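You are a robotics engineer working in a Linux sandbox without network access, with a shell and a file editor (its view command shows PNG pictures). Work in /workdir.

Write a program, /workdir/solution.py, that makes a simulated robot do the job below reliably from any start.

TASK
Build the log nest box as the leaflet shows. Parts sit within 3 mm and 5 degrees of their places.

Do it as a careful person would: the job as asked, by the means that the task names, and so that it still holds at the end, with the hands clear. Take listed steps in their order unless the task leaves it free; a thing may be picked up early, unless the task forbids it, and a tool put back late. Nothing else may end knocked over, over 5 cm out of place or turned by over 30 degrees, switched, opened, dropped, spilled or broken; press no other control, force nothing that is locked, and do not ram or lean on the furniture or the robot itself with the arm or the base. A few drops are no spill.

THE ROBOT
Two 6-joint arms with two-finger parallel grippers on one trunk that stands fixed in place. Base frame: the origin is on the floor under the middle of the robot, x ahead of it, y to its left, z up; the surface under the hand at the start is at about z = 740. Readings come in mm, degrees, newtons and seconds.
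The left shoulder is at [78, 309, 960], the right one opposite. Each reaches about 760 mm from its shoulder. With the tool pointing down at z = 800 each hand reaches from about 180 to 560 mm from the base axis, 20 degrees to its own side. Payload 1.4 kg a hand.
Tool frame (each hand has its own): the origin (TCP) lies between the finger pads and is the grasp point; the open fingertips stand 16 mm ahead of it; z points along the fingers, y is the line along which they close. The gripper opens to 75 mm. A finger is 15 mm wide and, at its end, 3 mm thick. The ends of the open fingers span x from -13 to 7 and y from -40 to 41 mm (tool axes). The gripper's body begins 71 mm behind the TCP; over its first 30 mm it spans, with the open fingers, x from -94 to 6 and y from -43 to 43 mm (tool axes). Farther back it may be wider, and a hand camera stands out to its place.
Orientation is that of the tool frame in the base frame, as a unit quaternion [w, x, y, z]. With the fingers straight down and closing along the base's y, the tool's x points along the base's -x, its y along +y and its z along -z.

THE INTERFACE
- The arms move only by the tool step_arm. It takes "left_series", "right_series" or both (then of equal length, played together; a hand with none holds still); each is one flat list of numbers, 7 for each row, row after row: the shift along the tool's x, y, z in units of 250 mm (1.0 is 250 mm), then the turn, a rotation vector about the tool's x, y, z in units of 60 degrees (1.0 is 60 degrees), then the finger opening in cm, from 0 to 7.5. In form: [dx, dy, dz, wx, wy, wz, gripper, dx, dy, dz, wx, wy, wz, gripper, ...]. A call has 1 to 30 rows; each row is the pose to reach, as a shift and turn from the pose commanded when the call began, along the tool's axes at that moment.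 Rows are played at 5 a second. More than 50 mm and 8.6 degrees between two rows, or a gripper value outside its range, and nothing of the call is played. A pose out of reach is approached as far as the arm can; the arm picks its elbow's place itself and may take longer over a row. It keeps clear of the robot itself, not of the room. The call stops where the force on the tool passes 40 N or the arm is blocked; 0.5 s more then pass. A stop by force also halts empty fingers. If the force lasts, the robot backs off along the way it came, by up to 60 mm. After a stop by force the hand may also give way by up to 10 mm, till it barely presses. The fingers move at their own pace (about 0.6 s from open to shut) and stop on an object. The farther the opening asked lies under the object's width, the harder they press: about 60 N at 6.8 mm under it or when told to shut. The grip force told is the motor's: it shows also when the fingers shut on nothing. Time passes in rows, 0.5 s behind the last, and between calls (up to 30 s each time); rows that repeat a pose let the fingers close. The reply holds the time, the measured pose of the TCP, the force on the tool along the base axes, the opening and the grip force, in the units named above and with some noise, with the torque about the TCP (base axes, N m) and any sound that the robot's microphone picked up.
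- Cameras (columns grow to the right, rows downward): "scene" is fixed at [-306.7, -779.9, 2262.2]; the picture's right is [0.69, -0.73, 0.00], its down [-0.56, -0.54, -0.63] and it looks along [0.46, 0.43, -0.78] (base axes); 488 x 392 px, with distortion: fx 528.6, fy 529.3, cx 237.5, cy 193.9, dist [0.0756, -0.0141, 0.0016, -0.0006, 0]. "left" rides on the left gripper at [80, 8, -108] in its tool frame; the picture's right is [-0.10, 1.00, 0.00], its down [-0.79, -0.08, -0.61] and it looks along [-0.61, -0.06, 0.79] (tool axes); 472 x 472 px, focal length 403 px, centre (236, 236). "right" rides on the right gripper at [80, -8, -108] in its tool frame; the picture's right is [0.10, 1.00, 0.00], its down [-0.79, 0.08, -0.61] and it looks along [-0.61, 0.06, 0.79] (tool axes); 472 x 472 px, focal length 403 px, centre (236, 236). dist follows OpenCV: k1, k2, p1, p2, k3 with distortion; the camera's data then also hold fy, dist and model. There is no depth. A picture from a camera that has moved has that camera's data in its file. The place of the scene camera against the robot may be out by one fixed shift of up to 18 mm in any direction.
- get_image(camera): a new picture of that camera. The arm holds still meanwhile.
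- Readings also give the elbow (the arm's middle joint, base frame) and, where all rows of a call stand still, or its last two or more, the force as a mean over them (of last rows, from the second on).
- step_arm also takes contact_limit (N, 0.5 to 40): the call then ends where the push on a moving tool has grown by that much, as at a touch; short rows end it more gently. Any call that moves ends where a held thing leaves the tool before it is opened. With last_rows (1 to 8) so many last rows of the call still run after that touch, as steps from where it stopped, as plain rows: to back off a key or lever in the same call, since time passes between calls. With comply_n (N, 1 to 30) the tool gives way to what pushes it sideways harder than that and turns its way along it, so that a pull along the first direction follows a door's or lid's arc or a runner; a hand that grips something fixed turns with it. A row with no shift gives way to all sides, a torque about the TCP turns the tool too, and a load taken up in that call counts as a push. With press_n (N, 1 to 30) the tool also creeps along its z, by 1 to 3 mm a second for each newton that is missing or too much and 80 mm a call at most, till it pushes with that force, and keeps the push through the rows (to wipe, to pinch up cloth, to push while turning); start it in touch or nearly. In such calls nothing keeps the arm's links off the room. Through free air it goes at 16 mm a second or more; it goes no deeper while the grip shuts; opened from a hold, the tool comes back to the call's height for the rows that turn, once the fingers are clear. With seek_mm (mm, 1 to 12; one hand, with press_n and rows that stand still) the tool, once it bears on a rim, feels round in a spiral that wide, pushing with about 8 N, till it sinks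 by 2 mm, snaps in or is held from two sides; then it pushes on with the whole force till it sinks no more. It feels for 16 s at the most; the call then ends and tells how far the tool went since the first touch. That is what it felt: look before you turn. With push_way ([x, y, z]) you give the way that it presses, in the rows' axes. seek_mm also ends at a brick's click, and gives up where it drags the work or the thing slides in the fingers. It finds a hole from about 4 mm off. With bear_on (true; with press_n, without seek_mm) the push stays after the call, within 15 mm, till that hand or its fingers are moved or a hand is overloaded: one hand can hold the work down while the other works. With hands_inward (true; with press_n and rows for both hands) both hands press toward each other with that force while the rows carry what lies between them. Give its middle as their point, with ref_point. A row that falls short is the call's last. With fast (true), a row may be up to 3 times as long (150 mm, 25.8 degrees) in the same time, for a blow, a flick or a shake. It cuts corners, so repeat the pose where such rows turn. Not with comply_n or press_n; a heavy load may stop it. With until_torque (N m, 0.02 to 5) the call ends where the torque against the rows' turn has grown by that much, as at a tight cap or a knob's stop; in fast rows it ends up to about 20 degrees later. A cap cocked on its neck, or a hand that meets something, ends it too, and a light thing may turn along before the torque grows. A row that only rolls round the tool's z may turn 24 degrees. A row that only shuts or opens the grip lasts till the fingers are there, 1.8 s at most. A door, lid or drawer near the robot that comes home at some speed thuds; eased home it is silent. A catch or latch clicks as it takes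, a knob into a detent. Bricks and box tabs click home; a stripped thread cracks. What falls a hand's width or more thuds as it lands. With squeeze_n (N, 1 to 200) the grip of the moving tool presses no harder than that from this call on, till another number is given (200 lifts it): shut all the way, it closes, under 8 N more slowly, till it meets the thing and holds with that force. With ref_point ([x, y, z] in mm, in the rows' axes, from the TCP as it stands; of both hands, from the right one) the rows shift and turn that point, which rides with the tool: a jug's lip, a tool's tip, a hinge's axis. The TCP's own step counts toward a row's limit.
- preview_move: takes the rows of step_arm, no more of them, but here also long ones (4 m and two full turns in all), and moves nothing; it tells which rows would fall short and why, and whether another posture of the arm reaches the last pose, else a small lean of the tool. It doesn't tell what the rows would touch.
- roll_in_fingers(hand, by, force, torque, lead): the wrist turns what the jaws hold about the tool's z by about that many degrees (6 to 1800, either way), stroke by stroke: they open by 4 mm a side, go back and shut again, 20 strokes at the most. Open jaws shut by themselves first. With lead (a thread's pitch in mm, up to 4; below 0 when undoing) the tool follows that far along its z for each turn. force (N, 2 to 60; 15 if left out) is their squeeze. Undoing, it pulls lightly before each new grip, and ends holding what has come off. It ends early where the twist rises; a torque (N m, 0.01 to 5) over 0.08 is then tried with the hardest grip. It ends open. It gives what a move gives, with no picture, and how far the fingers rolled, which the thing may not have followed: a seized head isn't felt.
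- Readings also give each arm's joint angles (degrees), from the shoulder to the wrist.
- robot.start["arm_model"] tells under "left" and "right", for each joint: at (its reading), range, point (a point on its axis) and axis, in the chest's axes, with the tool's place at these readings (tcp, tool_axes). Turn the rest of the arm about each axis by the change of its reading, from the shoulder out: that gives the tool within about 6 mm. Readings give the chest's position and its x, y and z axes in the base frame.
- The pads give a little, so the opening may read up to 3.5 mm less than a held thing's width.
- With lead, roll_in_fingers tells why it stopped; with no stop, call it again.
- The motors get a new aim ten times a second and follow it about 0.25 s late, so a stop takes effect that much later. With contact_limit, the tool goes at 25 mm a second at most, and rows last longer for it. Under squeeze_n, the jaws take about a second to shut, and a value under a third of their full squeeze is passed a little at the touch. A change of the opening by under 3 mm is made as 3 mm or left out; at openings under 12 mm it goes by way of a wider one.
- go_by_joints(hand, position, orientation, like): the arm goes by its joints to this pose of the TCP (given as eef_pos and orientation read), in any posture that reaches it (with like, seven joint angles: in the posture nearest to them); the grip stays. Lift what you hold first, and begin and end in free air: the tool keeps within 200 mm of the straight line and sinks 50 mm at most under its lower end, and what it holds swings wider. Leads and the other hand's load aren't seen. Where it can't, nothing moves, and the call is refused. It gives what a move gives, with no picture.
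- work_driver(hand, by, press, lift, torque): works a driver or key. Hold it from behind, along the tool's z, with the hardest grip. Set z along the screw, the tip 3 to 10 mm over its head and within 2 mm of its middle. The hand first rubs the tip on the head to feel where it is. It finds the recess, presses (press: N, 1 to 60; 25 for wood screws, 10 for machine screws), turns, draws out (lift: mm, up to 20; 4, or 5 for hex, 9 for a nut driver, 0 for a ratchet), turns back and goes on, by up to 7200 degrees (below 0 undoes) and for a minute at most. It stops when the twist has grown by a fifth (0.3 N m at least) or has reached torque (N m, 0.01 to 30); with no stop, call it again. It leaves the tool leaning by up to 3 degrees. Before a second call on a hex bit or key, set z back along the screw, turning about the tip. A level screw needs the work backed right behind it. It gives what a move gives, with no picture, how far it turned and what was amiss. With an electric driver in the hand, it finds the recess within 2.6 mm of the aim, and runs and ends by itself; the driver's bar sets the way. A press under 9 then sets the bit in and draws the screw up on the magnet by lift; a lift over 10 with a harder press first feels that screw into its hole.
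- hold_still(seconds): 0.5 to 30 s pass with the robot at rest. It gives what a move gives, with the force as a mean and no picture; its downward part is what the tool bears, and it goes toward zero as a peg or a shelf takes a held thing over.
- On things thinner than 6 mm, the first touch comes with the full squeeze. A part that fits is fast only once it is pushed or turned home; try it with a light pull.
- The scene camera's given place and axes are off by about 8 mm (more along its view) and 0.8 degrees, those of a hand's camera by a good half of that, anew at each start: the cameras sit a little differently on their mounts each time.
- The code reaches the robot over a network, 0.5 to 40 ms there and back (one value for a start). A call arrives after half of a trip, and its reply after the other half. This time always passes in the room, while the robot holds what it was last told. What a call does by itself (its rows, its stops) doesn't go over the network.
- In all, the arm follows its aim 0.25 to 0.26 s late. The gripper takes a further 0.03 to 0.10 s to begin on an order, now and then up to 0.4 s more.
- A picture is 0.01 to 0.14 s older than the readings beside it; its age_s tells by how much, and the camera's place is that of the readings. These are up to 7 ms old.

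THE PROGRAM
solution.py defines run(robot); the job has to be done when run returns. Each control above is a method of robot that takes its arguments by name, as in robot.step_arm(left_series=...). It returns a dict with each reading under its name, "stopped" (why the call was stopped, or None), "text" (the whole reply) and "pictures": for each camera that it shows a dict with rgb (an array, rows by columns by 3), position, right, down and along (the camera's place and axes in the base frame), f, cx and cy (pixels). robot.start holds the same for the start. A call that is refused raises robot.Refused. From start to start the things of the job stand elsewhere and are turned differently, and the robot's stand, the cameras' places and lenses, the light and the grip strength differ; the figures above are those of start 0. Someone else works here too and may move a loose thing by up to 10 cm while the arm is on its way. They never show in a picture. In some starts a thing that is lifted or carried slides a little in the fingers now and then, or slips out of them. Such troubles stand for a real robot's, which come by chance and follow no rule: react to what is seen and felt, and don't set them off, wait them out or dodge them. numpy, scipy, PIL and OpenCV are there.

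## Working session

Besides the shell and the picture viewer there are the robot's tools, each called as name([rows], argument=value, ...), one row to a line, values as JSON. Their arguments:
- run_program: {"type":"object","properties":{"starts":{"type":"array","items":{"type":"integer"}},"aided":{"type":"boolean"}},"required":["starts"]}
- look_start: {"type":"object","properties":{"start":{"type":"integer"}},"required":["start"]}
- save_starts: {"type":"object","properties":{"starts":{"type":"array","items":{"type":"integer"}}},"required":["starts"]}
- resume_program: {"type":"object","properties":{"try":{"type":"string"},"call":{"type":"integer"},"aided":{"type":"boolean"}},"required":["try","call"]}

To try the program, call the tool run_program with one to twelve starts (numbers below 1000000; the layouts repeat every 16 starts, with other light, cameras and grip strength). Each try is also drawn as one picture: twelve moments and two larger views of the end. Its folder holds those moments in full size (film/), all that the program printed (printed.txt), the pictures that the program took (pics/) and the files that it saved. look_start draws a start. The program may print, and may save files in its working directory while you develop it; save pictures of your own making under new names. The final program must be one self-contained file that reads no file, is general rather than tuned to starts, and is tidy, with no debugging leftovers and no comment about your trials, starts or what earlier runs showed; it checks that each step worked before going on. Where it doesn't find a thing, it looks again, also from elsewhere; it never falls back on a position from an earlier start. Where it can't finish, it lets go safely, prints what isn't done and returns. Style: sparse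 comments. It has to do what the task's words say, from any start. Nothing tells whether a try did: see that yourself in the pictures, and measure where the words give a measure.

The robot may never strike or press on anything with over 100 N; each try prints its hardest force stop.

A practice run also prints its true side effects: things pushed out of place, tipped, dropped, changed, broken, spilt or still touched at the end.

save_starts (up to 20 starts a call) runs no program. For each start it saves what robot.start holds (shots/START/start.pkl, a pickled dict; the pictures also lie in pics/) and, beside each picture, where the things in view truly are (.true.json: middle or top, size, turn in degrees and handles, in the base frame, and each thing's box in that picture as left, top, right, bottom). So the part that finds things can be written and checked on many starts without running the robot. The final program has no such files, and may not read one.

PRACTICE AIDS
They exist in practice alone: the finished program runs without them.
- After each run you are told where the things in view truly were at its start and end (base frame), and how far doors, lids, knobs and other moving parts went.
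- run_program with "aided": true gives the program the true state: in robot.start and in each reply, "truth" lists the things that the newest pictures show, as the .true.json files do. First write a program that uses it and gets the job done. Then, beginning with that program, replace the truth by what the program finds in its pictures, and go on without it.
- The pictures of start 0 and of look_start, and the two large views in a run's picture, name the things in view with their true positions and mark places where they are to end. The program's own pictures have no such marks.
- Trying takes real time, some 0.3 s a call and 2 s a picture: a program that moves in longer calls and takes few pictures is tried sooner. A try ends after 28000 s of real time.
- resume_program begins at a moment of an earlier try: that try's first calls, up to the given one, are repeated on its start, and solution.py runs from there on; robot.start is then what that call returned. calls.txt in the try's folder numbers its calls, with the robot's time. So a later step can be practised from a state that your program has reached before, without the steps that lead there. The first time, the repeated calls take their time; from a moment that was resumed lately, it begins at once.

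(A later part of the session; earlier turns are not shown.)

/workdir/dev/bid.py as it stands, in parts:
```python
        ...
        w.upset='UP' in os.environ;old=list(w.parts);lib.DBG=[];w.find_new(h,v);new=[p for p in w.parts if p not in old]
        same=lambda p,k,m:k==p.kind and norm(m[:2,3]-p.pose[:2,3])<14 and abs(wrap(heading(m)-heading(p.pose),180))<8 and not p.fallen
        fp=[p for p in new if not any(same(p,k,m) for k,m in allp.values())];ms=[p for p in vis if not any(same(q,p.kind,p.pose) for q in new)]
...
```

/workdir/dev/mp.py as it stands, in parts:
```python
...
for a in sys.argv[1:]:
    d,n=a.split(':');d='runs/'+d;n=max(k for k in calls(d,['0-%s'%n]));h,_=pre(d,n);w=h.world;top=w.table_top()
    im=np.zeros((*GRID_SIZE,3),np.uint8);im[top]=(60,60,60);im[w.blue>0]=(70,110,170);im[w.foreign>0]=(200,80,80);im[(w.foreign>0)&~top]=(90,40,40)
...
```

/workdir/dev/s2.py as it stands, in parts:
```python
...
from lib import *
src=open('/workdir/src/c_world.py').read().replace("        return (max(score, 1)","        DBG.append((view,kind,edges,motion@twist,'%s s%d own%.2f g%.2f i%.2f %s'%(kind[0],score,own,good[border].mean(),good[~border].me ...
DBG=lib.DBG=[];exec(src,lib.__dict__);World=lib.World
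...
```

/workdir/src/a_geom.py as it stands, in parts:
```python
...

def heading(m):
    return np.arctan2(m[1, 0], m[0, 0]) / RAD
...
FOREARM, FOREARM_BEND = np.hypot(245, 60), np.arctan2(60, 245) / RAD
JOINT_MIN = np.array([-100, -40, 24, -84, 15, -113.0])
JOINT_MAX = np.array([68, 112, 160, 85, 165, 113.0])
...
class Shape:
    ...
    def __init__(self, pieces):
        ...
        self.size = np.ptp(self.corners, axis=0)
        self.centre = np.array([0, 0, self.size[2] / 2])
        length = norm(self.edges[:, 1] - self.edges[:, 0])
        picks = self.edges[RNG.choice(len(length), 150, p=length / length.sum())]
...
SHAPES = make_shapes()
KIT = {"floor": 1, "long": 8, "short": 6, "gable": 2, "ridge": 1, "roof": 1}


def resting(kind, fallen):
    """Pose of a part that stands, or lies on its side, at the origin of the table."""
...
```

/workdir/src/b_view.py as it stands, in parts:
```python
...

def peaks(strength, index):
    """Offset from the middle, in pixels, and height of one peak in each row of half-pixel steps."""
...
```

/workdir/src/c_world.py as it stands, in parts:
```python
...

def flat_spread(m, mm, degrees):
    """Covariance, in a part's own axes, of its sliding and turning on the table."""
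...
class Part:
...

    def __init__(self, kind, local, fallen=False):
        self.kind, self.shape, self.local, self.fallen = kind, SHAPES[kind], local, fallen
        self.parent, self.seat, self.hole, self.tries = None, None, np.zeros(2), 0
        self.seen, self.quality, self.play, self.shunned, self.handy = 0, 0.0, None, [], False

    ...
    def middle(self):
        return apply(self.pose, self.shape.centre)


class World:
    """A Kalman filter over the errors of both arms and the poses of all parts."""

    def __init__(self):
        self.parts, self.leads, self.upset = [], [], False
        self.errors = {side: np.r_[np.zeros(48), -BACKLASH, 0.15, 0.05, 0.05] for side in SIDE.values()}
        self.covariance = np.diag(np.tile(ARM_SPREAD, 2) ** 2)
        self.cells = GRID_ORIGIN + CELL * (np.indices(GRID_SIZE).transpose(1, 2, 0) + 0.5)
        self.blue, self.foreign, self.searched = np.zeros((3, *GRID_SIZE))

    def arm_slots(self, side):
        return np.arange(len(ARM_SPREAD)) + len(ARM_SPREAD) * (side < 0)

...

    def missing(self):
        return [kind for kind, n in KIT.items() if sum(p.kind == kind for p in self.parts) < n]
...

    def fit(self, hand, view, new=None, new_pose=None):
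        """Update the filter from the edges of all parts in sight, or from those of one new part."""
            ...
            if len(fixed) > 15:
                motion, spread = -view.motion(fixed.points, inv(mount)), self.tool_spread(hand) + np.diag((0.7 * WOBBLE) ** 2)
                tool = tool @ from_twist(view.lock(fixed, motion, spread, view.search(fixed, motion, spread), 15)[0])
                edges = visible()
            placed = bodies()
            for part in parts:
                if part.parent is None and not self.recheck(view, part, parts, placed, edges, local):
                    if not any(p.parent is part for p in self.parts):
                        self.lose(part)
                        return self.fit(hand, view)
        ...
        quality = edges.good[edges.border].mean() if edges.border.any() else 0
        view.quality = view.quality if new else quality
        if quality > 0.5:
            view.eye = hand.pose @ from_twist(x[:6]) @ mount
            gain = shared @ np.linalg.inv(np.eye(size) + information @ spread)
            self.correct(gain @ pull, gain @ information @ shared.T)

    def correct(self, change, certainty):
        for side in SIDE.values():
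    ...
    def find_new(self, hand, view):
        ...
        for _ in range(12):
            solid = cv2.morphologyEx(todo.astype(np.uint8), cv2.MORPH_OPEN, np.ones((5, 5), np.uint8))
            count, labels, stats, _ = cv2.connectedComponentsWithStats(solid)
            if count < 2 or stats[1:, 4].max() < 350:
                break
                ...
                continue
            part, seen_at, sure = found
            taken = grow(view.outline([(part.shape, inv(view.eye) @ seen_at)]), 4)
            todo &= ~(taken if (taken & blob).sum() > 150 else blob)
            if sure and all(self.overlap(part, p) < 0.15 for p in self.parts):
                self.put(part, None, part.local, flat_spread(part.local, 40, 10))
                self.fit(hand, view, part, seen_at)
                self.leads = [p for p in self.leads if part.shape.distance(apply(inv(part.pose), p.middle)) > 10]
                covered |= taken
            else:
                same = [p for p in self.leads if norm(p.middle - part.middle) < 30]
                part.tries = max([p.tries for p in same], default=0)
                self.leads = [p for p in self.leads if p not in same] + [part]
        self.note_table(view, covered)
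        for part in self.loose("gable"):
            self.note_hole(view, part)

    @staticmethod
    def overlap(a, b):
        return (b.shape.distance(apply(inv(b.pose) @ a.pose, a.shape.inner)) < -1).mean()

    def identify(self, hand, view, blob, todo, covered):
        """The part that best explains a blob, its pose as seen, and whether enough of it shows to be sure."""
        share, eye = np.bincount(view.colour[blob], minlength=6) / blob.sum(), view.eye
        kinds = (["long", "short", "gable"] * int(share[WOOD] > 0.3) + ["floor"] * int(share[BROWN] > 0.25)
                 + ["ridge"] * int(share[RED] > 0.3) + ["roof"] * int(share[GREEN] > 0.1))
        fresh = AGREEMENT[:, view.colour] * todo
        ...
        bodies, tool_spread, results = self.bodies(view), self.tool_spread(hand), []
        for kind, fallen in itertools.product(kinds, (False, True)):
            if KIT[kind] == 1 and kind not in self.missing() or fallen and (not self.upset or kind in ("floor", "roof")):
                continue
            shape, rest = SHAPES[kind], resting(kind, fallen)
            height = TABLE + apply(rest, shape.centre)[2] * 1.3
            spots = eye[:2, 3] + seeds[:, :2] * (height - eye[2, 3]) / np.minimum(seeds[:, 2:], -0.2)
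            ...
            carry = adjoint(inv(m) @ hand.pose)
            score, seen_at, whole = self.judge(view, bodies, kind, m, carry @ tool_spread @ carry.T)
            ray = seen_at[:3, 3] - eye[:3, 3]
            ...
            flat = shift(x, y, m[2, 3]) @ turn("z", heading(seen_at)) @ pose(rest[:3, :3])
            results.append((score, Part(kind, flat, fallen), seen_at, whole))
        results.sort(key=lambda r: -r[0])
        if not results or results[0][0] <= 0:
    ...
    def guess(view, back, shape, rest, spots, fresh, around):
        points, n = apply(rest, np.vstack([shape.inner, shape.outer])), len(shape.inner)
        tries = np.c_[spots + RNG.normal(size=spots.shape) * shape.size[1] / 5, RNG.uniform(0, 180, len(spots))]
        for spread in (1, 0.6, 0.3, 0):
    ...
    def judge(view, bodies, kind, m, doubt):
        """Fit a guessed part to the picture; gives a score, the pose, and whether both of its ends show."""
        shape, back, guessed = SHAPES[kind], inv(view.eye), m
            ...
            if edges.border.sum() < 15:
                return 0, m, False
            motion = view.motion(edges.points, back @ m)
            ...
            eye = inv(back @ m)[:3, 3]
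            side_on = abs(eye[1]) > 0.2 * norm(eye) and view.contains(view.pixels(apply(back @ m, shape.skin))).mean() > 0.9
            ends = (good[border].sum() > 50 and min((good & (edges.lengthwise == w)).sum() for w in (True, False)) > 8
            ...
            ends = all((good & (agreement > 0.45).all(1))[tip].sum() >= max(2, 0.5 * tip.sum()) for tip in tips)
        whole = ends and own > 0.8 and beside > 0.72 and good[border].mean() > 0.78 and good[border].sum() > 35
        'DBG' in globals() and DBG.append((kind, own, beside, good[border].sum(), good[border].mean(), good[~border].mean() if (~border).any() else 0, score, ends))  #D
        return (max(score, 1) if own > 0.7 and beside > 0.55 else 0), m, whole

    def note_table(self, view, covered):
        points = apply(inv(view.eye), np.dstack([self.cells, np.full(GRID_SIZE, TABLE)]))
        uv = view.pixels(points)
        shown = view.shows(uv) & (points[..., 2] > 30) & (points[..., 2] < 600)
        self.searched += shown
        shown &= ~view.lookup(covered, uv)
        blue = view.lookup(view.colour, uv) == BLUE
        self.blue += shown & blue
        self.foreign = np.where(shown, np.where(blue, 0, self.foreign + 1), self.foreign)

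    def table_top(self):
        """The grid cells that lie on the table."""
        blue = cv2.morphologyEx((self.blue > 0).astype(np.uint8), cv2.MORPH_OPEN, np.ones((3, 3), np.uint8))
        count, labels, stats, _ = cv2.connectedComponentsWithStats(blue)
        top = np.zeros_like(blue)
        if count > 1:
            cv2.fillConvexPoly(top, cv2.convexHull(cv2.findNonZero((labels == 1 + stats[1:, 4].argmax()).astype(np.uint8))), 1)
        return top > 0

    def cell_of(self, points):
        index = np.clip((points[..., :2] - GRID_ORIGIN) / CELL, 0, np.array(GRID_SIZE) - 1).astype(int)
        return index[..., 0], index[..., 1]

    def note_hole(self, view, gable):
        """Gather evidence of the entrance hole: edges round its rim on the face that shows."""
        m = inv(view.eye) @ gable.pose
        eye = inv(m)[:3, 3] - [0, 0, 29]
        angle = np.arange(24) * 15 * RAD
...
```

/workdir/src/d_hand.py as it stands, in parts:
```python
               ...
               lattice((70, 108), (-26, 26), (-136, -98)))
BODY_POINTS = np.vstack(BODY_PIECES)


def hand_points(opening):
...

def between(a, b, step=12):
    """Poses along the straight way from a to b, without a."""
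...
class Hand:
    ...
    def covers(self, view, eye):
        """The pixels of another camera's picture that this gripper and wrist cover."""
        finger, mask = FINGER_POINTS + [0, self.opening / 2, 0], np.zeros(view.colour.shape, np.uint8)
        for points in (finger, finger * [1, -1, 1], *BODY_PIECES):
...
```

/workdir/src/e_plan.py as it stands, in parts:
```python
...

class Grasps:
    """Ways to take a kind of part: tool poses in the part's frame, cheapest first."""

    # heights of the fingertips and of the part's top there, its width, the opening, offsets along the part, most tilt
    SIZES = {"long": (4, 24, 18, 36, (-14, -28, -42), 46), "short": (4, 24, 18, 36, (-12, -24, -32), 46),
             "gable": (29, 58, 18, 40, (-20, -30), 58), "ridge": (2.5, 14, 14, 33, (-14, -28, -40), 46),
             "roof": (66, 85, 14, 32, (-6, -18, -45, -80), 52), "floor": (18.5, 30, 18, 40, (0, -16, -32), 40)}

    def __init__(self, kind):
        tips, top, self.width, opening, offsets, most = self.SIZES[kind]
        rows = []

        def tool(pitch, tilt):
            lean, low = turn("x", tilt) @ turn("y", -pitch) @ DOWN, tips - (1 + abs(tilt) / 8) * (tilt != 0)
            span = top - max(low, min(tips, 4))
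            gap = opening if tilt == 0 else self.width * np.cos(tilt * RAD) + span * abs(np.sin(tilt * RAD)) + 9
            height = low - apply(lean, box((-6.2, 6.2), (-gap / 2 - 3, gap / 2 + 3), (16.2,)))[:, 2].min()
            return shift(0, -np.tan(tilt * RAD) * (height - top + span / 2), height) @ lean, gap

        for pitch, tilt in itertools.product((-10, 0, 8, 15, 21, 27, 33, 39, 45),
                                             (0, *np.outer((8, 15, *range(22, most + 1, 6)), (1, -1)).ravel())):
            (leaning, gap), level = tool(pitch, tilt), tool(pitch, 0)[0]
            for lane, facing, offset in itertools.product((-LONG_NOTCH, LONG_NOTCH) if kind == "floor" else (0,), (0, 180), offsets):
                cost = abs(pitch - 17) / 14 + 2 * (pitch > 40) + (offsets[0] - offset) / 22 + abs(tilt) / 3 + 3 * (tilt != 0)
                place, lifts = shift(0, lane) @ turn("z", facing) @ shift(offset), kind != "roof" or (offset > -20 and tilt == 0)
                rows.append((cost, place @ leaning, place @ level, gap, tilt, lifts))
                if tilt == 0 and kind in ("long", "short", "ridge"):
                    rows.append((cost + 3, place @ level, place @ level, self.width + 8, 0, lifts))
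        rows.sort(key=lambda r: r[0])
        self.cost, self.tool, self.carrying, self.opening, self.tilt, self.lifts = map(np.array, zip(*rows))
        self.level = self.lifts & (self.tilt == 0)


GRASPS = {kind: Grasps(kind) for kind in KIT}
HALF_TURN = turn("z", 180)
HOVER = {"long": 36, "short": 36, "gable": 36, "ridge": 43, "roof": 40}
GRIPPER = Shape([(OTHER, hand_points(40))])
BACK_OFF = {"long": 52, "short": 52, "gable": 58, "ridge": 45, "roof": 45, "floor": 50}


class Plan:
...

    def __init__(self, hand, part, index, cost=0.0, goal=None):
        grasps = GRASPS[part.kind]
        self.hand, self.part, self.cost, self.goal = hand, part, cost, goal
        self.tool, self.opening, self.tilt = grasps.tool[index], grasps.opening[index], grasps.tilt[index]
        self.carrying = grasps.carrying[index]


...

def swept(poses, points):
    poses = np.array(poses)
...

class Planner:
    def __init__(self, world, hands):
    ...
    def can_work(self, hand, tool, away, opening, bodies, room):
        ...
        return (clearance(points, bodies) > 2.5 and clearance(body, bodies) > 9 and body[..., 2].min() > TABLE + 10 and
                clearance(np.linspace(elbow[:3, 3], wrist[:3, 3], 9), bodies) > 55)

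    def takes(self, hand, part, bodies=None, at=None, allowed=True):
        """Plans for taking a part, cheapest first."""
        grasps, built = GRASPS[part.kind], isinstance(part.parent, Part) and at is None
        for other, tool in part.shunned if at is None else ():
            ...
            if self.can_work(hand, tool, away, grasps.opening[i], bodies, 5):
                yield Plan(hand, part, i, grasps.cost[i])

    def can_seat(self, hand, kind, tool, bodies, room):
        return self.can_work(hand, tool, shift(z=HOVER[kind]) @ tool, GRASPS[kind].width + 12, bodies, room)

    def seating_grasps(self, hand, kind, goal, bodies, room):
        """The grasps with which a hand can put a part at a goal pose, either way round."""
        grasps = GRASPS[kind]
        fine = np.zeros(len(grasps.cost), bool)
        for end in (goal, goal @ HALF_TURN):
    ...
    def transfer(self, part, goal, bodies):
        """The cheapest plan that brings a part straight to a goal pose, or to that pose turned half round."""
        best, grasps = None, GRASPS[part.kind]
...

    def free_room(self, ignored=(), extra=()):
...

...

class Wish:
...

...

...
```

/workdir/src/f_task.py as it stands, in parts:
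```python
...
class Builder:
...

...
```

```bash
cd /workdir && cp -r src old/src_012 && python3 - <<'E'
import sys;sys.path.insert(0,'dev')
from ed import ed
ed('a_geom.py','[-100, -40, 24, -84, 15, -113.0]','[-100, -40, 26, -84, 15, -113.0]',
('def resting(kind, fallen):',None),'''def resting(kind, roll):
    """Pose of a part at the origin of the table: upright, or rolled over by 90 or 180 degrees."""
    size = SHAPES[kind].size
    return shift(z=size[1 if roll == 90 else 2] / 2) @ turn("x", roll) @ shift(z=-size[2] / 2)


''',
'''KIT = {"floor": 1, "long": 8, "short": 6, "gable": 2, "ridge": 1, "roof": 1}
''','''KIT = {"floor": 1, "long": 8, "short": 6, "gable": 2, "ridge": 1, "roof": 1}
ROLLS = {"floor": (0,), "long": (0, 90), "short": (0, 90), "gable": (0, 90), "ridge": (0, 90, 180), "roof": (0,)}
''',
'''def heading(m):''','''def poses_of(rotations, positions):
    poses = np.tile(np.eye(4), (len(positions), 1, 1))
    poses[:, :3, :3], poses[:, :3, 3] = rotations.as_matrix(), positions
    return poses


def swept(poses, points):
    poses = np.array(poses)
    return points @ poses[:, :3, :3].transpose(0, 2, 1) + poses[:, None, :3, 3]


def heading(m):''')

ed('c_world.py',
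'''    def __init__(self, kind, local, fallen=False):
        self.kind, self.shape, self.local, self.fallen = kind, SHAPES[kind], local, fallen
        self.parent, self.seat, self.hole, self.tries = None, None, np.zeros(2), 0
''','''    def __init__(self, kind, local, roll=0):
        self.kind, self.shape, self.local, self.roll = kind, SHAPES[kind], local, roll
        self.parent, self.seat, self.hole, self.tries, self.likely = None, None, np.zeros(2), 0, False
''',
'''        return apply(self.pose, self.shape.centre)

''','''        return apply(self.pose, self.shape.centre)

    @property
    def rest(self):
        return resting(self.kind, self.roll)

    @property
    def grasps(self):
        return GRASPS[self.kind, self.roll]

    def laid(self, m):
        """The pose on the table under a pose."""
        return on_table(*apply(m, self.shape.centre)[:2], heading(m)) @ self.rest

''',
'''        self.blue, self.foreign, self.searched = np.zeros((3, *GRID_SIZE))
''','''        self.blue, self.foreign, self.searched, self.inland, self.leaflet = np.zeros((5, *GRID_SIZE))
''',
'''    def fit(self, hand, view, new=None, new_pose=None):''','''    def fit(self, hand, view, new=None, new_pose=None):''',
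'''                motion, spread = -view.motion(fixed.points, inv(mount)), self.tool_spread(hand) + np.diag((0.7 * WOBBLE) ** 2)
                tool = tool @ from_twist(view.lock(fixed, motion, spread, view.search(fixed, motion, spread), 15)[0])
                edges = visible()
''','''                tool = tool @ self.locate(hand, view, fixed)
                edges = visible()
''',
'''        view.quality = view.quality if new else quality
''','''        view.quality = view.quality if new else quality
        strays = [p for p in parts if p.parent is None and p.seen > 35 and p.quality < 0.4 and not self.carries(p)]
        if strays and not new:
            self.lose(min(strays, key=lambda p: p.quality))
            return self.fit(hand, view)
''',
'''                    if not any(p.parent is part for p in self.parts):
''','''                    if not self.carries(part):
''',
'''    def missing(self):''','''    def carries(self, part):
        return any(p.parent is part for p in self.parts)

    def missing(self):''',
'''    def correct(self, change, certainty):''','''    def locate(self, hand, view, edges):
        """The shift of the tool that fits the edges of things at rest; where none does, it is sought farther off."""
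        motion, spread = -view.motion(edges.points, inv(hand.camera.mount)), self.tool_spread(hand) + np.diag((0.7 * WOBBLE) ** 2)
        twist, score = view.lock(edges, motion, spread, view.search(edges, motion, spread), 15)
        if score < 0.35 and (np.bincount(edges.body) > 20).sum() > 2:
            wider = np.diag((8 * WOBBLE) ** 2)
            other, better = view.lock(edges, motion, wider, view.search(edges, motion, wider, 1000), 15)
            note('locate %.2f %.2f' % (score, better), other)  #D
            if better > score + 0.15:
                self.covariance[np.ix_(*[self.arm_slots(hand.side)[:6]] * 2)] += wider
                twist = other
        return from_twist(twist)

    def correct(self, change, certainty):''',
('''            part, seen_at, sure = found
''','''    @staticmethod
    def overlap'''),'''            part, seen_at, sure = found
            taken = grow(view.outline([(part.shape, inv(view.eye) @ seen_at)]), 4)
            todo &= ~(taken if (taken & blob).sum() > 150 else blob)
            same = [p for p in self.leads if norm(p.middle - part.middle) < 30]
            again = part.likely and part.kind in self.missing() and any(
                p.likely and (p.kind, p.roll) == (part.kind, part.roll) and self.overlap(part, p) > 0.2 for p in same)
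            if (sure or again) and all(self.overlap(part, p) < 0.15 for p in self.parts):
                self.put(part, None, part.local, flat_spread(part.local, 40, 10))
                self.fit(hand, view, part, seen_at)
                covered |= taken
            elif part.likely or not any(p.likely for p in same):
                part.tries = max([p.tries for p in same], default=0)
                self.leads = [p for p in self.leads if p not in same] + [part]
        self.leads = [p for p in self.leads if not self.disproved(view, p)]
        self.note_table(view, covered)
        for part in self.loose("gable"):
            self.note_hole(view, part)

    def disproved(self, view, lead):
        """Whether the place of an unsure sighting is bare, or taken by a known part."""
        points = apply(inv(view.eye) @ lead.pose, lead.shape.inner)
        bare = view.shows(view.pixels(points)) & (view.lookup(view.colour, view.pixels(points)) == BLUE) & (points[:, 2] > 30)
        return bare.mean() > 0.6 or any(p.shape.distance(apply(inv(p.pose), lead.middle)) < 10 for p in self.parts)

''',
'''        for kind, fallen in itertools.product(kinds, (False, True)):
            if KIT[kind] == 1 and kind not in self.missing() or fallen and (not self.upset or kind in ("floor", "roof")):
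                continue
            shape, rest = SHAPES[kind], resting(kind, fallen)
''','''        for kind, roll in [(kind, roll) for kind in kinds for roll in ROLLS[kind]]:
            if KIT[kind] == 1 and kind not in self.missing() or roll and not self.upset:
                continue
            shape, rest = SHAPES[kind], resting(kind, roll)
''',
'''            score, seen_at, whole = self.judge(view, bodies, kind, m, carry @ tool_spread @ carry.T)''',
'''            score, seen_at, likely, whole = self.judge(view, bodies, kind, m, carry @ tool_spread @ carry.T)''',
'''            results.append((score, Part(kind, flat, fallen), seen_at, whole))
''','''            results.append((score, Part(kind, flat, roll), seen_at, whole))
            results[-1][1].likely = likely
''',
'RNG.uniform(0, 180, len(spots))','RNG.uniform(0, 360, len(spots))',
'''gives a score, the pose, and whether both of its ends show."""''','''gives a score, the pose, and whether it is likely and is sure."""''',
'return 0, m, False','return 0, m, False, False',
'''            side_on = abs(eye[1]) > 0.2''','''            side_on = abs(eye[1]) > 0.2''',
'''        whole = ends and own > 0.8 and beside > 0.72 and good[border].mean() > 0.78 and good[border].sum() > 35
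''','''        likely = ends and own > 0.8 and beside > 0.55 and good[border].mean() > 0.72 and good[border].sum() > 30
        whole = likely and beside > 0.72 and good[border].mean() > 0.78 and good[border].sum() > 35
''',
'else 0), m, whole','else 0), m, likely, whole',
('''    def note_table(self, view, covered):''','''    def cell_of(self'''),'''    def note_table(self, view, covered):
        """Map the table: how far each cell lies from its edge, and how deep in the leaflet that stands at its back."""
        points = apply(inv(view.eye), np.dstack([self.cells, np.full(GRID_SIZE, TABLE)]))
        uv = view.pixels(points)
        shown = view.shows(uv) & (points[..., 2] > 30) & (points[..., 2] < 600)
        covered, blue = view.lookup(covered, uv), view.lookup(view.colour, uv) == BLUE
        self.searched += shown * np.where(covered, 0.35, 1) * np.where(points[..., 2] < 450, 1, 0.5)
        self.blue += (shown & ~covered) * np.where(blue, 1, -0.5)
        self.foreign = np.where(shown & ~covered, np.where(blue, 0, self.foreign + 1), self.foreign)
        count, labels, stats, _ = cv2.connectedComponentsWithStats(opened(self.blue > 0, 3, 3))
        top = np.zeros(GRID_SIZE, np.uint8)
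        if count > 1:
            cv2.fillConvexPoly(top, cv2.convexHull(cv2.findNonZero(np.uint8(labels == 1 + stats[1:, 4].argmax()))), 1)
        broad = opened(((self.foreign > 0) | (self.blue == 0)) & (self.cells[..., 0] > 580) & (np.abs(self.cells[..., 1] - 330) < 350), 7, 29)
        self.inland, self.leaflet = depth_in(top), depth_in(broad) - depth_in(1 - broad)

    def clear_of_leaflet(self, points, margin):
        return (self.leaflet[self.cell_of(points)] < 0.25 * (points[..., 2] - TABLE) - margin).all(-1)

    def footprints(self, bodies):
        taken = np.zeros(GRID_SIZE, np.uint8)
        for shape, m in bodies:
            corners = (apply(m, shape.corners)[:, 1::-1] - GRID_ORIGIN[::-1]) / CELL - 0.5
            cv2.fillConvexPoly(taken, cv2.convexHull((corners * 16).astype(np.int32)), 1, shift=4)
        return taken > 0

''',
'''            solid = cv2.morphologyEx(todo.astype(np.uint8), cv2.MORPH_OPEN, np.ones((5, 5), np.uint8))
            count, labels, stats, _ = cv2.connectedComponentsWithStats(solid)
''','''            count, labels, stats, _ = cv2.connectedComponentsWithStats(opened(todo, 5, 5))
''',
'''def flat_spread(m, mm, degrees):''','''def depth_in(cells):
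    return np.minimum(cv2.distanceTransform(np.uint8(cells), cv2.DIST_L2, 5), 99) * CELL


def flat_spread(m, mm, degrees):''')
ed('b_view.py','def peaks(strength, index):','''def opened(mask, rows, columns):
    return cv2.morphologyEx(mask.astype(np.uint8), cv2.MORPH_OPEN, np.ones((rows, columns), np.uint8))


def peaks(strength, index):''')

ed('d_hand.py','''def between(a, b, step=12):''','''def hand_bodies(tool, opening):
    """A gripper as (shape, pose) bodies."""
    return [(shape, tool @ shift(y=s * opening / 2)) for shape, s in zip(HAND_SHAPES, (1, -1, 0, 0, 0))]


def between(a, b, step=12):''',
'''BODY_POINTS = np.vstack(BODY_PIECES)
''','''BODY_POINTS = np.vstack(BODY_PIECES)
HAND_SHAPES = [Shape([(OTHER, points)]) for points in (FINGER_POINTS, FINGER_POINTS * [1, -1, 1], *BODY_PIECES)]
''',
('''        finger, mask = FINGER_POINTS + [0, self.opening / 2, 0]''',None),'''        return grow(view.outline([(shape, inv(eye) @ m) for shape, m in hand_bodies(self.pose, self.opening)]), 5)


''')
ed('a_geom.py','''        self.centre = np.array([0, 0, self.size[2] / 2])
''','''        self.centre = (self.corners.min(0) + self.corners.max(0)) / 2
''')

ed('e_plan.py',
('class Grasps:','HALF_TURN = '),'''class Grasps:
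    """Ways to take a kind of part, upright or rolled over: tool poses in the part's frame, cheapest first."""

    # heights of the fingertips and of the part's top there, its width, the opening, offsets along the part, most tilt
    SIZES = {("long", 0): (4, 24, 18, 36, (-14, -28, -42), 46), ("long", 90): (3, 14, 28, 44, (-14, -34, 28, -80), 40),
             ("short", 0): (4, 24, 18, 36, (-12, -24, -32), 46), ("short", 90): (3, 14, 28, 44, (-14, -32, 26, -70), 40),
             ("gable", 0): (29, 58, 18, 40, (-20, -30, -50, 50), 58), ("gable", 90): (3, 18, 64.3, 75, (-12, 6), 34),
             ("ridge", 0): (2.5, 14, 14, 33, (-14, -28, -40), 46), ("ridge", 90): (2.5, 11, 17.6, 35, (-14, -36, 30, -80), 46),
             ("ridge", 180): (2.5, 14, 14, 33, (-14, -36, 30, -80), 46),
             ("roof", 0): (66, 85, 14, 32, (-6, -18, -45, -80), 52), ("floor", 0): (18.5, 30, 18, 40, (0, -16, -32), 40)}

    def __init__(self, kind, roll):
        tips, top, self.width, opening, offsets, most = self.SIZES[kind, roll]
        rows = []

        def tool(pitch, tilt):
            lean, low = turn("x", tilt) @ turn("y", -pitch) @ DOWN, tips - (1 + abs(tilt) / 8) * (tilt != 0 and tips > 3 or tips < 3 and tilt != 0)
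            span = top - max(low, min(tips, 4))
            gap = opening if tilt == 0 else min(75, self.width * np.cos(tilt * RAD) + span * abs(np.sin(tilt * RAD)) + 9)
            height = low - apply(lean, box((-6.2, 6.2), (-gap / 2 - 3, gap / 2 + 3), (16.2,)))[:, 2].min()
            return shift(0, -np.tan(tilt * RAD) * (height - top + span / 2), height) @ lean, gap

        for pitch, tilt in itertools.product((-10, 0, 8, 15, 21, 27, 33, 39, 45),
                                             (0, *np.outer((8, 15, *range(22, most + 1, 6)), (1, -1)).ravel())):
            (leaning, gap), level = tool(pitch, tilt), tool(pitch, 0)[0]
            for lane, facing, offset in itertools.product((-LONG_NOTCH, LONG_NOTCH) if kind == "floor" else (0,), (0, 180), offsets):
                cost = abs(pitch - 17) / 14 + 2 * (pitch > 40) + abs(offsets[0] - offset) / 22 + abs(tilt) / 3 + 3 * (tilt != 0)
                lower = 18 * (kind == "gable" and abs(offset) > 40)
                place = inv(resting(kind, roll)) @ shift(0, lane, -lower) @ turn("z", facing) @ shift(offset)
                lifts = kind != "roof" or (offset > -20 and tilt == 0)
                if tilt == 0 or not lower:
                    rows.append((cost + lower / 4, place @ leaning, place @ level, gap, tilt, lifts))
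                if tilt == 0 and kind in ("long", "short", "ridge"):
                    rows.append((cost + 3, place @ level, place @ level, self.width + 8, 0, lifts))
        rows.sort(key=lambda r: r[0])
        self.cost, self.tool, self.carrying, self.opening, self.tilt, self.lifts = map(np.array, zip(*rows))
        self.level = self.lifts & (self.tilt == 0)


GRASPS = {key: Grasps(*key) for key in Grasps.SIZES}
'''.replace('(tilt != 0 and tips > 3 or tips < 3 and tilt != 0)','(tilt != 0)'),
'''GRIPPER = Shape([(OTHER, hand_points(40))])
''','',
'''    def __init__(self, hand, part, index, cost=0.0, goal=None):
        grasps = GRASPS[part.kind]
        self.hand, self.part, self.cost, self.goal = hand, part, cost, goal
        self.tool, self.opening, self.tilt = grasps.tool[index], grasps.opening[index], grasps.tilt[index]
        self.carrying = grasps.carrying[index]
''','''    def __init__(self, hand, part, grasps, index):
        self.hand, self.part, self.cost, self.goal = hand, part, grasps.cost[index], None
        self.tool, self.opening, self.tilt = grasps.tool[index], grasps.opening[index], grasps.tilt[index]
        self.carrying, self.width = grasps.carrying[index], grasps.width
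''',
('def swept(poses, points):','class Planner:'),'',
'''                clearance(np.linspace(elbow[:3, 3], wrist[:3, 3], 9), bodies) > 55)''',
'''                clearance(np.linspace(elbow[:3, 3], wrist[:3, 3], 9), bodies) > 55 and self.world.clear_of_leaflet(body, 0).all())''',
'grasps, built = GRASPS[part.kind], isinstance','grasps, built = part.grasps, isinstance',
'yield Plan(hand, part, i, grasps.cost[i])','yield Plan(hand, part, grasps, i)',
'@ tool, GRASPS[kind].width + 12','@ tool, GRASPS[kind, 0].width + 12',
'''        grasps = GRASPS[kind]
''','''        grasps = GRASPS[kind, 0]
''',
'best, grasps = None, GRASPS[part.kind]','best, grasps = None, part.grasps',
('    def free_room(self','    def parking('),'''    def meeting(self, giver, part, hold):
        """How a fallen part, held with the tool at a pose in its frame, can pass to the other hand a quarter turn round.

        Gives that hand's plan, whose goal is the pose where they meet, and the half turn that the part is counted with.
        """
        taker, grasps, bodies = giver.other, GRASPS[part.kind, part.roll - 90], self.obstacles(part)
        angles = RNG.uniform((-180, -60, -35), (180, 60, 35), (6000, 3))
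        tools = poses_of(Rotation.from_euler("ZXY", angles, degrees=True), RNG.uniform((300, -190, 880), (540, 190, 1010), (6000, 3))) @ DOWN
        room = joint_room(inverse(giver.side, tools))
        fine = (room > 12) & clear_of_trunk(giver.side, tools) & (np.abs(angles[:, 1]) > 25)
        tools, room, options = tools[fine], room[fine], []
        crowding = sum(np.exp(-norm(tools[:, :2, 3] - m[:2, 3]) / 120) * 6 for shape, m in bodies if shape is SHAPES["floor"])
        for twin, i in itertools.product((np.eye(4), TWINS[part.kind]), np.flatnonzero(grasps.level & (grasps.opening > grasps.width + 10))):
            others = tools @ (inv(hold) @ twin @ grasps.tool[i])
            least = np.minimum(room, joint_room(inverse(taker.side, others))) if len(tools) else room
            apart = ((tools - others) @ [-44, 0, -166, 1])[:, 1] * giver.side
            cost = np.where((least > 12) & (apart > 130) & clear_of_trunk(taker.side, others), crowding - np.minimum(least, 30) / 4, np.inf)
            options += [(cost[k] + grasps.cost[i], k, i, twin) for k in np.argsort(cost)[:2] if cost[k] < np.inf]
        for _, k, i, twin in sorted(options, key=lambda option: option[0]):
            at, plan = tools[k] @ inv(hold), Plan(taker, part, grasps, i)
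            other, back = at @ twin @ plan.tool, shift(z=-BACK_OFF[part.kind])
            if all(clearance(swept([a, *between(a, a @ back, 18)], hand_points(opening)), hand_bodies(b, width)) > 9 for a, opening, b, width in (
                    (other, plan.opening, tools[k], part.grasps.width), (tools[k], part.grasps.width + 14, other, plan.width))):
                if (clearance(apply(at, part.shape.skin), bodies) > 30 and self.can_work(taker, other, other @ back, plan.opening, bodies, 8)
                        and self.can_work(giver, tools[k], tools[k] @ back, 75, bodies, 8)):
                    plan.goal = at
                    return plan, twin

    def giving_grasps(self, hand, part):
        """The grasps of a fallen part from which a hand can pass it on."""
        grasps, fine = part.grasps, np.zeros(len(part.grasps.cost), bool)
        for i in np.flatnonzero(grasps.level & (grasps.cost < 3)):
            fine[i] = self.meeting(hand, part, grasps.tool[i]) is not None
        return fine

    def room_round(self, part, poses, keep_out=()):
        """Distance from a part, at each of some poses on the table, to the nearest other thing or edge."""
        world, size = self.world, np.abs(part.rest[:3, :3]) @ part.shape.size
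        room = depth_in((world.inland > 0) & (opened(world.foreign > 0, 2, 2) == 0) & ~world.footprints([*self.obstacles(part), *keep_out]))
        lanes = (0,) if size[1] < 30 else np.linspace(-1, 1, 5) * (size[1] / 2 - 9)
        points = apply(inv(part.rest), box(np.linspace(-1, 1, 7) * (size[0] / 2 - 6), lanes, (0,)))
        return room[world.cell_of(swept(poses, points))].min(1)

    def spots(self, part, keep_out=()):
        """Free places on the table for a part, as poses, and the room round each."""
        xy = self.world.cells[(self.world.inland > 25) & (self.world.cells[..., 0] < 650)]
        poses = np.tile([on_table(0, 0, yaw) @ part.rest for yaw in range(0, 360, 15)], (len(xy), 1, 1))
        poses[:, :2, 3] += np.repeat(xy, 24, 0)
        room = self.room_round(part, poses, keep_out)
        return poses[room > 21], room[room > 21]

''',
'shift(z=-55), GRASPS[part.kind].width + 18, bodies','shift(z=-55), min(part.grasps.width + 18, 75), bodies',
'''            bodies += [(GRIPPER, hand.other.pose)] + [(p.shape, p.pose) for p in [hand.other.held] if p]''',
'''            bodies += hand_bodies(hand.other.pose, hand.other.opening) + [(p.shape, p.pose) for p in [hand.other.held] if p]''',
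'''HALF_TURN = turn("z", 180)
''','''HALF_TURN = turn("z", 180)
TWINS = {"long": resting("long", 180), "short": resting("short", 180), "gable": HALF_TURN, "ridge": HALF_TURN}
''',
('class Wish:','    def promising('),'''class Wish:
    """That a part should lie where a hand can take it, past some bodies, with one of the grasps marked for that hand."""

    def __init__(self, planner, part, grasps, bodies):
        self.planner, self.part, self.grasps, self.bodies = planner, part, grasps, bodies

''',
'for tool in GRASPS[self.part.kind].tool[allowed][:4]','for tool in self.part.grasps.tool[allowed][:4]')
E
grep -n "GRASPS\[\|table_top\|GRIPPER\|\.fallen\|self\.floor" src/f_task.py | cut -c1-60 | paste - - ; grep -n "fallen" dev/*.py | cut -c1-40
```

```text
84:        world, corners = self.world, swept(tools, GRIPPER	85:        room = cv2.distanceTransform(world.table_top().as
92:            inmost = (apply(hand.other.pose, GRIPPER.corn	140:            top = world.table_top()
204:        return abs(hand.opening - GRASPS[plan.part.kind]	236:        m, width = inv(hand.pose) @ part.pose, GRASPS[pa
274:        self.let_go(hand, GRASPS[part.kind].width + 18, 	282:        lifts = GRASPS[part.kind].lifts
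311:        plans, grasps, bodies = [], GRASPS[part.kind], s	325:        edge = cv2.distanceTransform(self.world.table_to
344:            grasps, hand = GRASPS[seat.kind], self.hands	358:        floor, edge = self.floor, cv2.distanceTransform(
380:            self.search(40, lambda: self.floor)	381:            floor = self.floor
421:                    self.guarded(self.set_down, hand, No	440:        return self.floor.pose @ local
449:        goal = self.floor.pose @ seat.local	465:        hand, part, world, floor = plan.hand, plan.part,
516:        self.let_go(hand, GRASPS[part.kind].width + 13, 	549:        return self.planner.obstacles(part, self.floor, 
553:        world, planner, site = self.world, self.planner,	555:        parts = sorted((p for p in world.parts if p.pare
586:            if part is not self.floor and self.relocate(	591:        site = self.floor.pose
607:            self.seats = self.seats_for(self.floor.pose)	
dev/bid.py:14:        same=lambda p,k,m:
dev/bid.py:17:        if fp: print(d[5:]
dev/idn.py:10:    w2=World();w2.parts=[p
dev/lib.py:20:        for u,b in zip(e.u
dev/wrap.py:43:    _pk.dump((REC.n,self.
```

```bash
cd /workdir && python3 - <<'E'
import sys;sys.path.insert(0,'dev')
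from ed import ed
ed('c_world.py','''        broad = opened(((self.foreign > 0) | (self.blue == 0)) & (self.cells[..., 0] > 580) & (np.abs(self.cells[..., 1] - 330) < 350), 7, 29)
''','''        back = (self.cells[..., 0] > 580) & (np.abs(self.cells[..., 1]) < 650) & ~self.footprints((p.shape, p.pose) for p in self.parts)
        broad = opened(((self.foreign > 0) | (self.blue == 0)) & back, 7, 29)
''')
ed('f_task.py',
'''self.lookouts, self.eyes = Planner(self.world, self.hands), [], {}, []

    @property
    def floor(self):
        return next((p for p in self.world.parts if p.kind == "floor"), None)
''','''self.eyes = Planner(self.world, self.hands), [], []
        self.floor, self.dropped = None, None
''',
('    def lookouts_of(self, hand):','    def look_at('),'''    def lookouts(self, hand):
        """Many safe poses to look from, as joints and as poses: off the railing, the leaflet, the parts and a busy hand."""
        world = self.world
        bearing, radius, height, *angles = RNG.uniform((-70, 150, 880, -115, -35, -45), (55, 660, 1040, 115, 35, 35), (14000, 6)).T
        bearing *= hand.side
        angles[0] += bearing
        places = np.c_[radius * np.cos(bearing * RAD), radius * np.sin(bearing * RAD), height] + axis_of(hand.side) * [1, 1, 0]
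        tools = poses_of(Rotation.from_euler("ZXY", np.transpose(angles), degrees=True), places) @ DOWN
        q = inverse(hand.side, tools)
        fine = (joint_room(q) > 3) & (places[:, 0] > 190) & (places[:, 1] * hand.side > -110) & clear_of_trunk(hand.side, tools)
        q, tools = q[fine][:1500], (hand.pose @ inv(hand.reading) @ tools[fine])[:1500]
        corners = swept(tools, HAND_CORNERS)
        widest = (corners[..., 1] * hand.side).max(1) * hand.side
        safe = (np.abs(widest) < 530) | (world.inland[world.cell_of(np.c_[np.full(len(widest), 450), widest])] > 10)
        safe &= world.clear_of_leaflet(corners, 30) & (corners[..., 2].min(1) > TABLE + 115)
        for part in world.parts:
            top = apply(part.pose, part.shape.corners)[:, 2].max()
            safe &= ((norm(corners[..., :2] - part.middle[:2]) > 170) | (corners[..., 2] > top + 35)).all(1)
        if hand.other.held:
            inmost = (apply(hand.other.pose, HAND_CORNERS)[:, 1] * hand.side).max()
            safe &= (corners[..., 1] * hand.side).min(1) > inmost + 55
        return q[safe], tools[safe]

''',
'which targets were wholly in view.','the share of each target that was in view.',
'''            qs, tools, hidden = self.lookouts_of(hand)
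            tools = hand.pose @ inv(hand.reading) @ tools
            eyes, view = tools @ hand.camera.mount, hand.view
            backs, ease = np.linalg.inv(eyes), self.safe_lookouts(hand, tools) * RNG.uniform(0.85, 1, len(qs))
            ease /= 1 + np.abs(qs - hand.joints).max(1) / 200 + 0.3 * hand.parked
            for eye in self.eyes[-4:]:
                ease *= np.clip(norm(eyes[:, :3, 3] - eye) / 120, 0.3, 1)
''','''            qs, tools = self.lookouts(hand)
            if not len(qs):
                continue
            eyes, view = tools @ hand.camera.mount, hand.view
            backs, ease = np.linalg.inv(eyes), 1 / (1 + np.abs(qs - hand.joints).max(1) / 200 + 0.3 * hand.parked)
            hidden = {grip: grow(hand.camera.hidden(view, grip), 10) for grip in (0, 75)}
            for eye in self.eyes[-5:]:
                ease *= np.clip(norm(eyes[:, :3, 3] - eye) / 120, 0.4, 1)
''',
'(points[..., 2] > 100) & (points[..., 2] < 480)','(points[..., 2] > 100) & (points[..., 2] < 450)',
'''                    towards = eyes[:, :3, 3] - part.middle
                    side_on = np.abs(towards @ part.pose[:3, 1]) / norm(towards)
                    score = score + shares[k] ** 8 * worth * (0.3 + side_on) * np.minimum(330 / norm(towards), 1.2)
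''','''                    towards = eyes[:, :3, 3] - part.middle
                    side_on = np.minimum(np.abs(towards @ part.pose[:3, 1]) / norm(towards), 0.5 if part.parent is None else 1)
                    score = score + shares[k] ** 8 * worth * (0.3 + side_on) * np.minimum(330 / norm(towards), 1.3)
''',
'qs[i], grip, shares[:, i] > 0.9)','qs[i], grip, shares[:, i])',
'_, hand, q, grip, hits = best','_, hand, q, grip, shares = best','return hand, hits','return hand, shares',
('''            top = world.table_top()
''','''    def is_holed'''),'''            leads = [p for p in world.leads if p.tries < 3.5 and world.inland[world.cell_of(p.middle)] > 10]
            unseen = (world.searched < 1) & grow(world.inland > 0, 3) & (world.leaflet < 20) & ~world.footprints(self.planner.obstacles())
            cells = world.cells[::3, ::3][unseen[::3, ::3]]
            note('search', world.missing(), len(leads), 'leads', len(cells), 'cells')  #D
            tried = [p.tries for p in leads]
            hand, shares = self.look_at([(p, (1.5 + p.likely) / (1 + p.tries)) for p in leads], np.c_[cells, np.full(len(cells), TABLE)])
            if hand is None:
                world.searched[:], world.leads, world.upset = 0, [], True
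                continue
            for lead, tries, share in zip(leads, tried, shares):
                for p in world.leads:
                    p.tries = tries + share ** 3 if norm(p.middle - lead.middle) < 30 else p.tries

''',
'''        return abs(hand.opening - GRASPS[plan.part.kind].width) < 2.5 or (plan.tilt != 0 and 12 < hand.opening < 30)''',
'''        return abs(hand.opening - plan.width + 0.5) < 2.5 or (plan.tilt != 0 and -6 < hand.opening - plan.width < 12)''',
'm, width = inv(hand.pose) @ part.pose, GRASPS[part.kind].width','m, width, across = inv(hand.pose) @ part.pose, part.grasps.width, 2 if part.roll == 90 else 1',
('''        middle = apply(m, part.shape.centre * [1, 1, 0]''','''        angle = np.arcsin'''),'''        middle = apply(inv(m), np.array([0, 0, 8.0]))
        middle[across] = part.shape.centre[across]
        middle, axis = apply(m, middle), np.cross(m[:3, across], [0, np.sign(m[1, across]), 0])
''',
'''            self.world.lose(hand.held)
            hand.held = None
''','''            self.world.lose(hand.held)
            self.dropped, hand.held = (hand.held, hand.held.pose), None
''',
('''        for wish, keep_out in ((wish, keep_out)''','''        hand.look()
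        note('set down\''''),'''        for _ in range(3):
            places = (next(self.planner.parking(part, [(hand, inv(part.local))], *terms)) for terms in ((wish, keep_out), (None, keep_out), (None, ())))
            place = next(filter(None, places), None)
            if not place or not self.carry(hand, shift(z=30) @ place[1]):
                return False
            if self.planner.room_round(part, [place[1]])[0] > 5:
                break
            note('! place taken')  #D
        hand.glide(shift(z=-1.5) @ place[1] @ inv(part.local), 7)
        at = part.laid(part.pose)
        world.put(part, None, at, flat_spread(at, 3, 2))
        self.let_go(hand, min(part.grasps.width + 18, 75), BACK_OFF[part.kind], True)
''',
'lifts = GRASPS[part.kind].lifts','lifts = part.grasps.lifts',
'''    def slide(self, plan):''','''    def stand_up(self, part, site, keep_out):
        """Roll a fallen part back by a quarter turn: one hand lifts it and passes it to the other."""
        planner = self.planner
        grasps = {hand: planner.giving_grasps(hand, part) for hand in self.hands}
        plans = [next(planner.takes(hand, part, allowed=grasps[hand]), None) for hand in self.hands]
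        note('stand up', part.kind, part.roll, part.middle, [g.sum() for g in grasps.values()], [p and round(p.cost, 1) for p in plans])  #D
        if not any(plans):
            return self.relocate(part, Wish(planner, part, grasps, planner.obstacles(part)), keep_out)
        plan = min(filter(None, plans), key=lambda p: p.cost)
        return self.pick(plan) and self.hand_over(plan.hand) and self.set_down(plan.hand.other, self.wish_for(part, site), keep_out)

    def hand_over(self, giver):
        part, taker, world = giver.held, giver.other, self.world
        plan, twin = self.planner.meeting(giver, part, inv(part.local)) or (None, None)
        note('hand over', plan and (plan.goal[:3, 3], heading(plan.goal), plan.tool[:3, 3], twin[2, 2]))  #D
        if not plan or not self.carry(giver, plan.goal):
            return False
        world.put(part, giver, part.local @ twin, IN_HAND / 9, SLIP if part.roll == 180 else ON_SIDE @ SLIP @ ON_SIDE.T)
        if not self.approach(plan):
            return False
        if not self.pinch(plan):
            self.let_go(taker, plan.opening, BACK_OFF[part.kind], True)
            return False
        opening, part.roll = min(part.grasps.width + 14, 75), part.roll - 90
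        self.grasped(plan)
        self.let_go(giver, opening, BACK_OFF[part.kind], True)
        taker.look()
        note('handed', part.local[:3, 3], 'q %.2f' % part.quality, 'w', taker.opening)  #D
        return self.still_holds(taker)

    def slide(self, plan):''',
'''        world.put(part, hand, self.in_fingers(hand, part), IN_HAND + np.diag([0, 0, 0, plan.tilt / 4, 0, 0]) ** 2, SLIP)
        part.shunned, part.handy = [], False
        hand.held = part
''','''        self.grasped(plan)
''',
'''    @staticmethod
    def in_fingers(hand, part):
        """Pose in the tool's frame of a part that the pads have centred and turned flat between them."""
        m, width, across''','''    def grasped(self, plan):
        """Note that a part is in the hand, centred and turned flat between the pads."""
        hand, part = plan.hand, plan.part
        m, width, across''',
'''        return shift(*middle * [1, 0, 1]) @ square @ shift(*-middle) @ m
''','''        axes = ON_SIDE if part.roll == 90 else np.eye(6)
        spread = IN_HAND + np.diag([0, 0, 0, plan.tilt / 4, 0, 0]) ** 2
        self.world.put(part, hand, shift(*middle * [1, 0, 1]) @ square @ shift(*-middle) @ m, axes @ spread @ axes.T, axes @ SLIP @ axes.T)
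        hand.held, part.shunned, part.handy = part, [], False
''',
'''SITE_SURROUND =''','''ON_SIDE = adjoint(turn("x", 90))
SITE_SURROUND =''',
'plans, grasps, bodies = [], GRASPS[part.kind], self','plans, grasps, bodies = [], part.grasps, self',
'''        edge = cv2.distanceTransform(self.world.table_top().astype(np.uint8), cv2.DIST_L2, 5) * CELL
        for distance''','''        for distance''',
'                    edge[self.world.cell_of(apply(goal','                    self.world.inland[self.world.cell_of(apply(goal',
'grasps, hand = GRASPS[seat.kind], self','grasps, hand = GRASPS[seat.kind, 0], self',
('    def choose_site(self):','        yaw, sites ='),'    def choose_site(self, floor):\n',
'inside = edge[self','inside = self.world.inland[self',
('    def wish_for(self','            miss = to_twist(inv(site)'),'''    def wish_for(self, part, site, seat=None, alone=False):
        """That a hand can take a part straight to its seat, once the seats before that are filled."""
        if part.roll:
            return None
        seats = self.seats or self.seats_for(site)
        seat = seat or [s for s in seats if s.kind == part.kind][-2:][int(part.kind == "gable" and part.hole[0] > 0.15 * part.hole[1])]
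        built = [(SHAPES[s.kind], site @ s.local) for s in seats[:seats.index(seat)]]
        at_seat = [body for body, s in zip(built, seats) if norm(s.local[:2, 3] - seat.local[:2, 3]) > 5]
        loose = [(p.shape, p.pose) for p in self.world.loose() if p is not part and p.kind != "floor" and not alone]
        grasps = {hand: self.planner.seating_grasps(hand, part.kind, site @ seat.local, at_seat, 8) for hand in self.hands}
        return Wish(self.planner, part, grasps, [(SHAPES["floor"], site), *built, *loose])

    def set_up_site(self):
        """Bring the floor to where both arms can build on it, clearing its way first."""
        floor, self.seats = None, []
        for attempt in range(20):
            self.empty_hands()
            self.guarded(self.search, 16 if attempt == 0 else 2)
            self.guarded(self.search, 40, lambda: self.world.loose("floor"))
            if not self.world.loose("floor"):
                raise GiveUp("the floor was not found")
            if floor not in self.world.parts or attempt == 9:
                floor = self.floor = self.world.loose("floor")[0]
                site = self.choose_site(floor)
''',
'''            if norm(miss[:3]) < 15 and abs(miss[5]) < 6:
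                return
''','''            if norm(miss[:3]) < 15 and abs(miss[5]) < 6:
                break
''',
'''                    raise GiveUp("the floor is out of reach")
                self.guarded(self.slide, plan)
''','''                    raise GiveUp("the floor is out of reach")
                self.guarded(self.slide, plan)
        self.seats = self.seats_for(floor.pose)
''',
'hand.grip = max(hand.opening, 30)','hand.grip = min(hand.opening + 14, 75) if hand.grip == 0 else hand.grip',
'''        local = seat.local
        if len(seat.below)''','''        if self.floor not in self.world.parts:
            raise Stopped("the floor has been moved")
        local = seat.local
        if len(seat.below)''',
'self.let_go(hand, GRASPS[part.kind].width + 13, 50)','self.let_go(hand, plan.width + 13, 50)',
'''        world.loosen(floor, flat_spread(floor.local, 1, 0.5))
        misfit_seen()
''','''        world.loosen(floor, flat_spread(floor.local, 1, 0.5))
        misfit_seen()
''',
'''        if not parts:
            self.search(45, lambda: self.candidates(seat))
            parts = self.candidates(seat)
        if not parts:
            raise GiveUp(f"no part was found for the {seat.name}")
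        parts.sort(key=lambda p: norm(p.middle - site[:3, 3]) + 70 * p.tries)
        plans = [planner.transfer(p, goal, self.above(seat, p)) for p in parts]
''','''        if not parts:
            self.search(15, lambda: self.candidates(seat))
            parts = self.candidates(seat)
        if not parts:
            return self.uncover(surround) if seat.attempts > 2 else None
        parts.sort(key=lambda p: norm(p.middle - site[:3, 3]) + 70 * p.tries)
        for part in world.loose():
            if part.roll and (part.tries < 2 or part in parts and all(p.roll for p in parts)):
                part.tries += 0.5
                if self.stand_up(part, site, surround) is not None:
                    return
        plans = [None if p.roll else planner.transfer(p, goal, self.above(seat, p)) for p in parts]
''',
'''    def look_ahead(self):''','''    def uncover(self, keep_out):
        """Move the part that lies nearest to something that cannot be made out, which it may hide or prop up."""
        pairs = [(p.shape.distance(apply(inv(p.pose) @ lead.pose, lead.shape.skin)).min(), k)
                 for k, p in enumerate(self.world.loose()) for lead in self.world.leads if p is not self.floor]
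        if pairs and min(pairs)[0] < 40:
            part = self.world.loose()[min(pairs)[1]]
            self.relocate(part, self.wish_for(part, self.floor.pose), keep_out + [(SITE_SURROUND, shift(*part.middle[:2], TABLE))])

    def look_ahead(self):''',
'if not part.handy and part.tries < 3 and','if not part.handy and not part.roll and part.tries < 3 and',
('''        if not self.seats:
            self.set_up_site()''','''    def withdraw'''),'''        while not self.seats or (seat := next((s for s in self.seats if s.part is None), None)):
            checkpoint(self)  #D
            if self.floor not in self.world.parts:
                self.set_up_site()
                continue
            seat.attempts += 1
            if seat.attempts > 12:
                raise GiveUp(f"the {seat.name} could not be seated")
            if seat.attempts == 1:
                self.guarded(self.look_ahead)
            elif seat.attempts % 4 == 0 and not all([self.guarded(self.confirm, s, True) for s in seat.below if s.part]):
                continue
            self.empty_hands()
            self.guarded(self.work_on, seat)
            self.empty_hands()
            if self.dropped:
                self.guarded(self.find_dropped, seat)
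            if self.seats[-1].part:
                self.guarded(self.confirm, self.seats[-1], True)

    def find_dropped(self, seat):
        """A part that fell just over its seat may lie in it or near; else it is sought on the table."""
        (part, at), self.dropped, goal = self.dropped, None, self.target(seat)
        if part.kind == seat.kind and not seat.part and norm((at - goal)[:2, 3]) < 15 and not part.roll:
            goal = goal if goal[:3, 0] @ at[:3, 0] > 0 else goal @ HALF_TURN
            self.world.put(part, self.floor, inv(self.floor.pose) @ goal, TUMBLE / 4, TUMBLE)
            seat.part, part.seat = part, seat
            self.confirm(seat, True)
        self.search(10, lambda: part.kind not in self.world.missing())

''',
'[(SITE_SURROUND, p.pose) for p in [self.floor] if p]','[(SITE_SURROUND, p.pose) for p in self.world.loose("floor")]')
ed('d_hand.py','''def hand_bodies(tool''','''HAND_CORNERS = Shape([(OTHER, hand_points(75))]).corners


def hand_bodies(tool''')
E
sed -i 's/p\.fallen/p.roll/g' dev/*.py; grep -n "roll" dev/lib.py dev/bid.py | cut -c1-260; sed -i 's/w.table_top()/w.inland>0/' dev/mp.py; python3 mk.py; python3 -m pyflakes solution.py 2>&1 | head
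```

```text
dev/bid.py:14:        same=lambda p,k,m:k==p.kind and norm(m[:2,3]-p.pose[:2,3])<14 and abs(wrap(heading(m)-heading(p.pose),180))<8 and not p.roll
dev/bid.py:17:        if fp: print(d[5:],n,'FP',[(p.kind,p.roll,p.middle[:2].round()) for p in fp])
python3.13: No module named pyflakes
```

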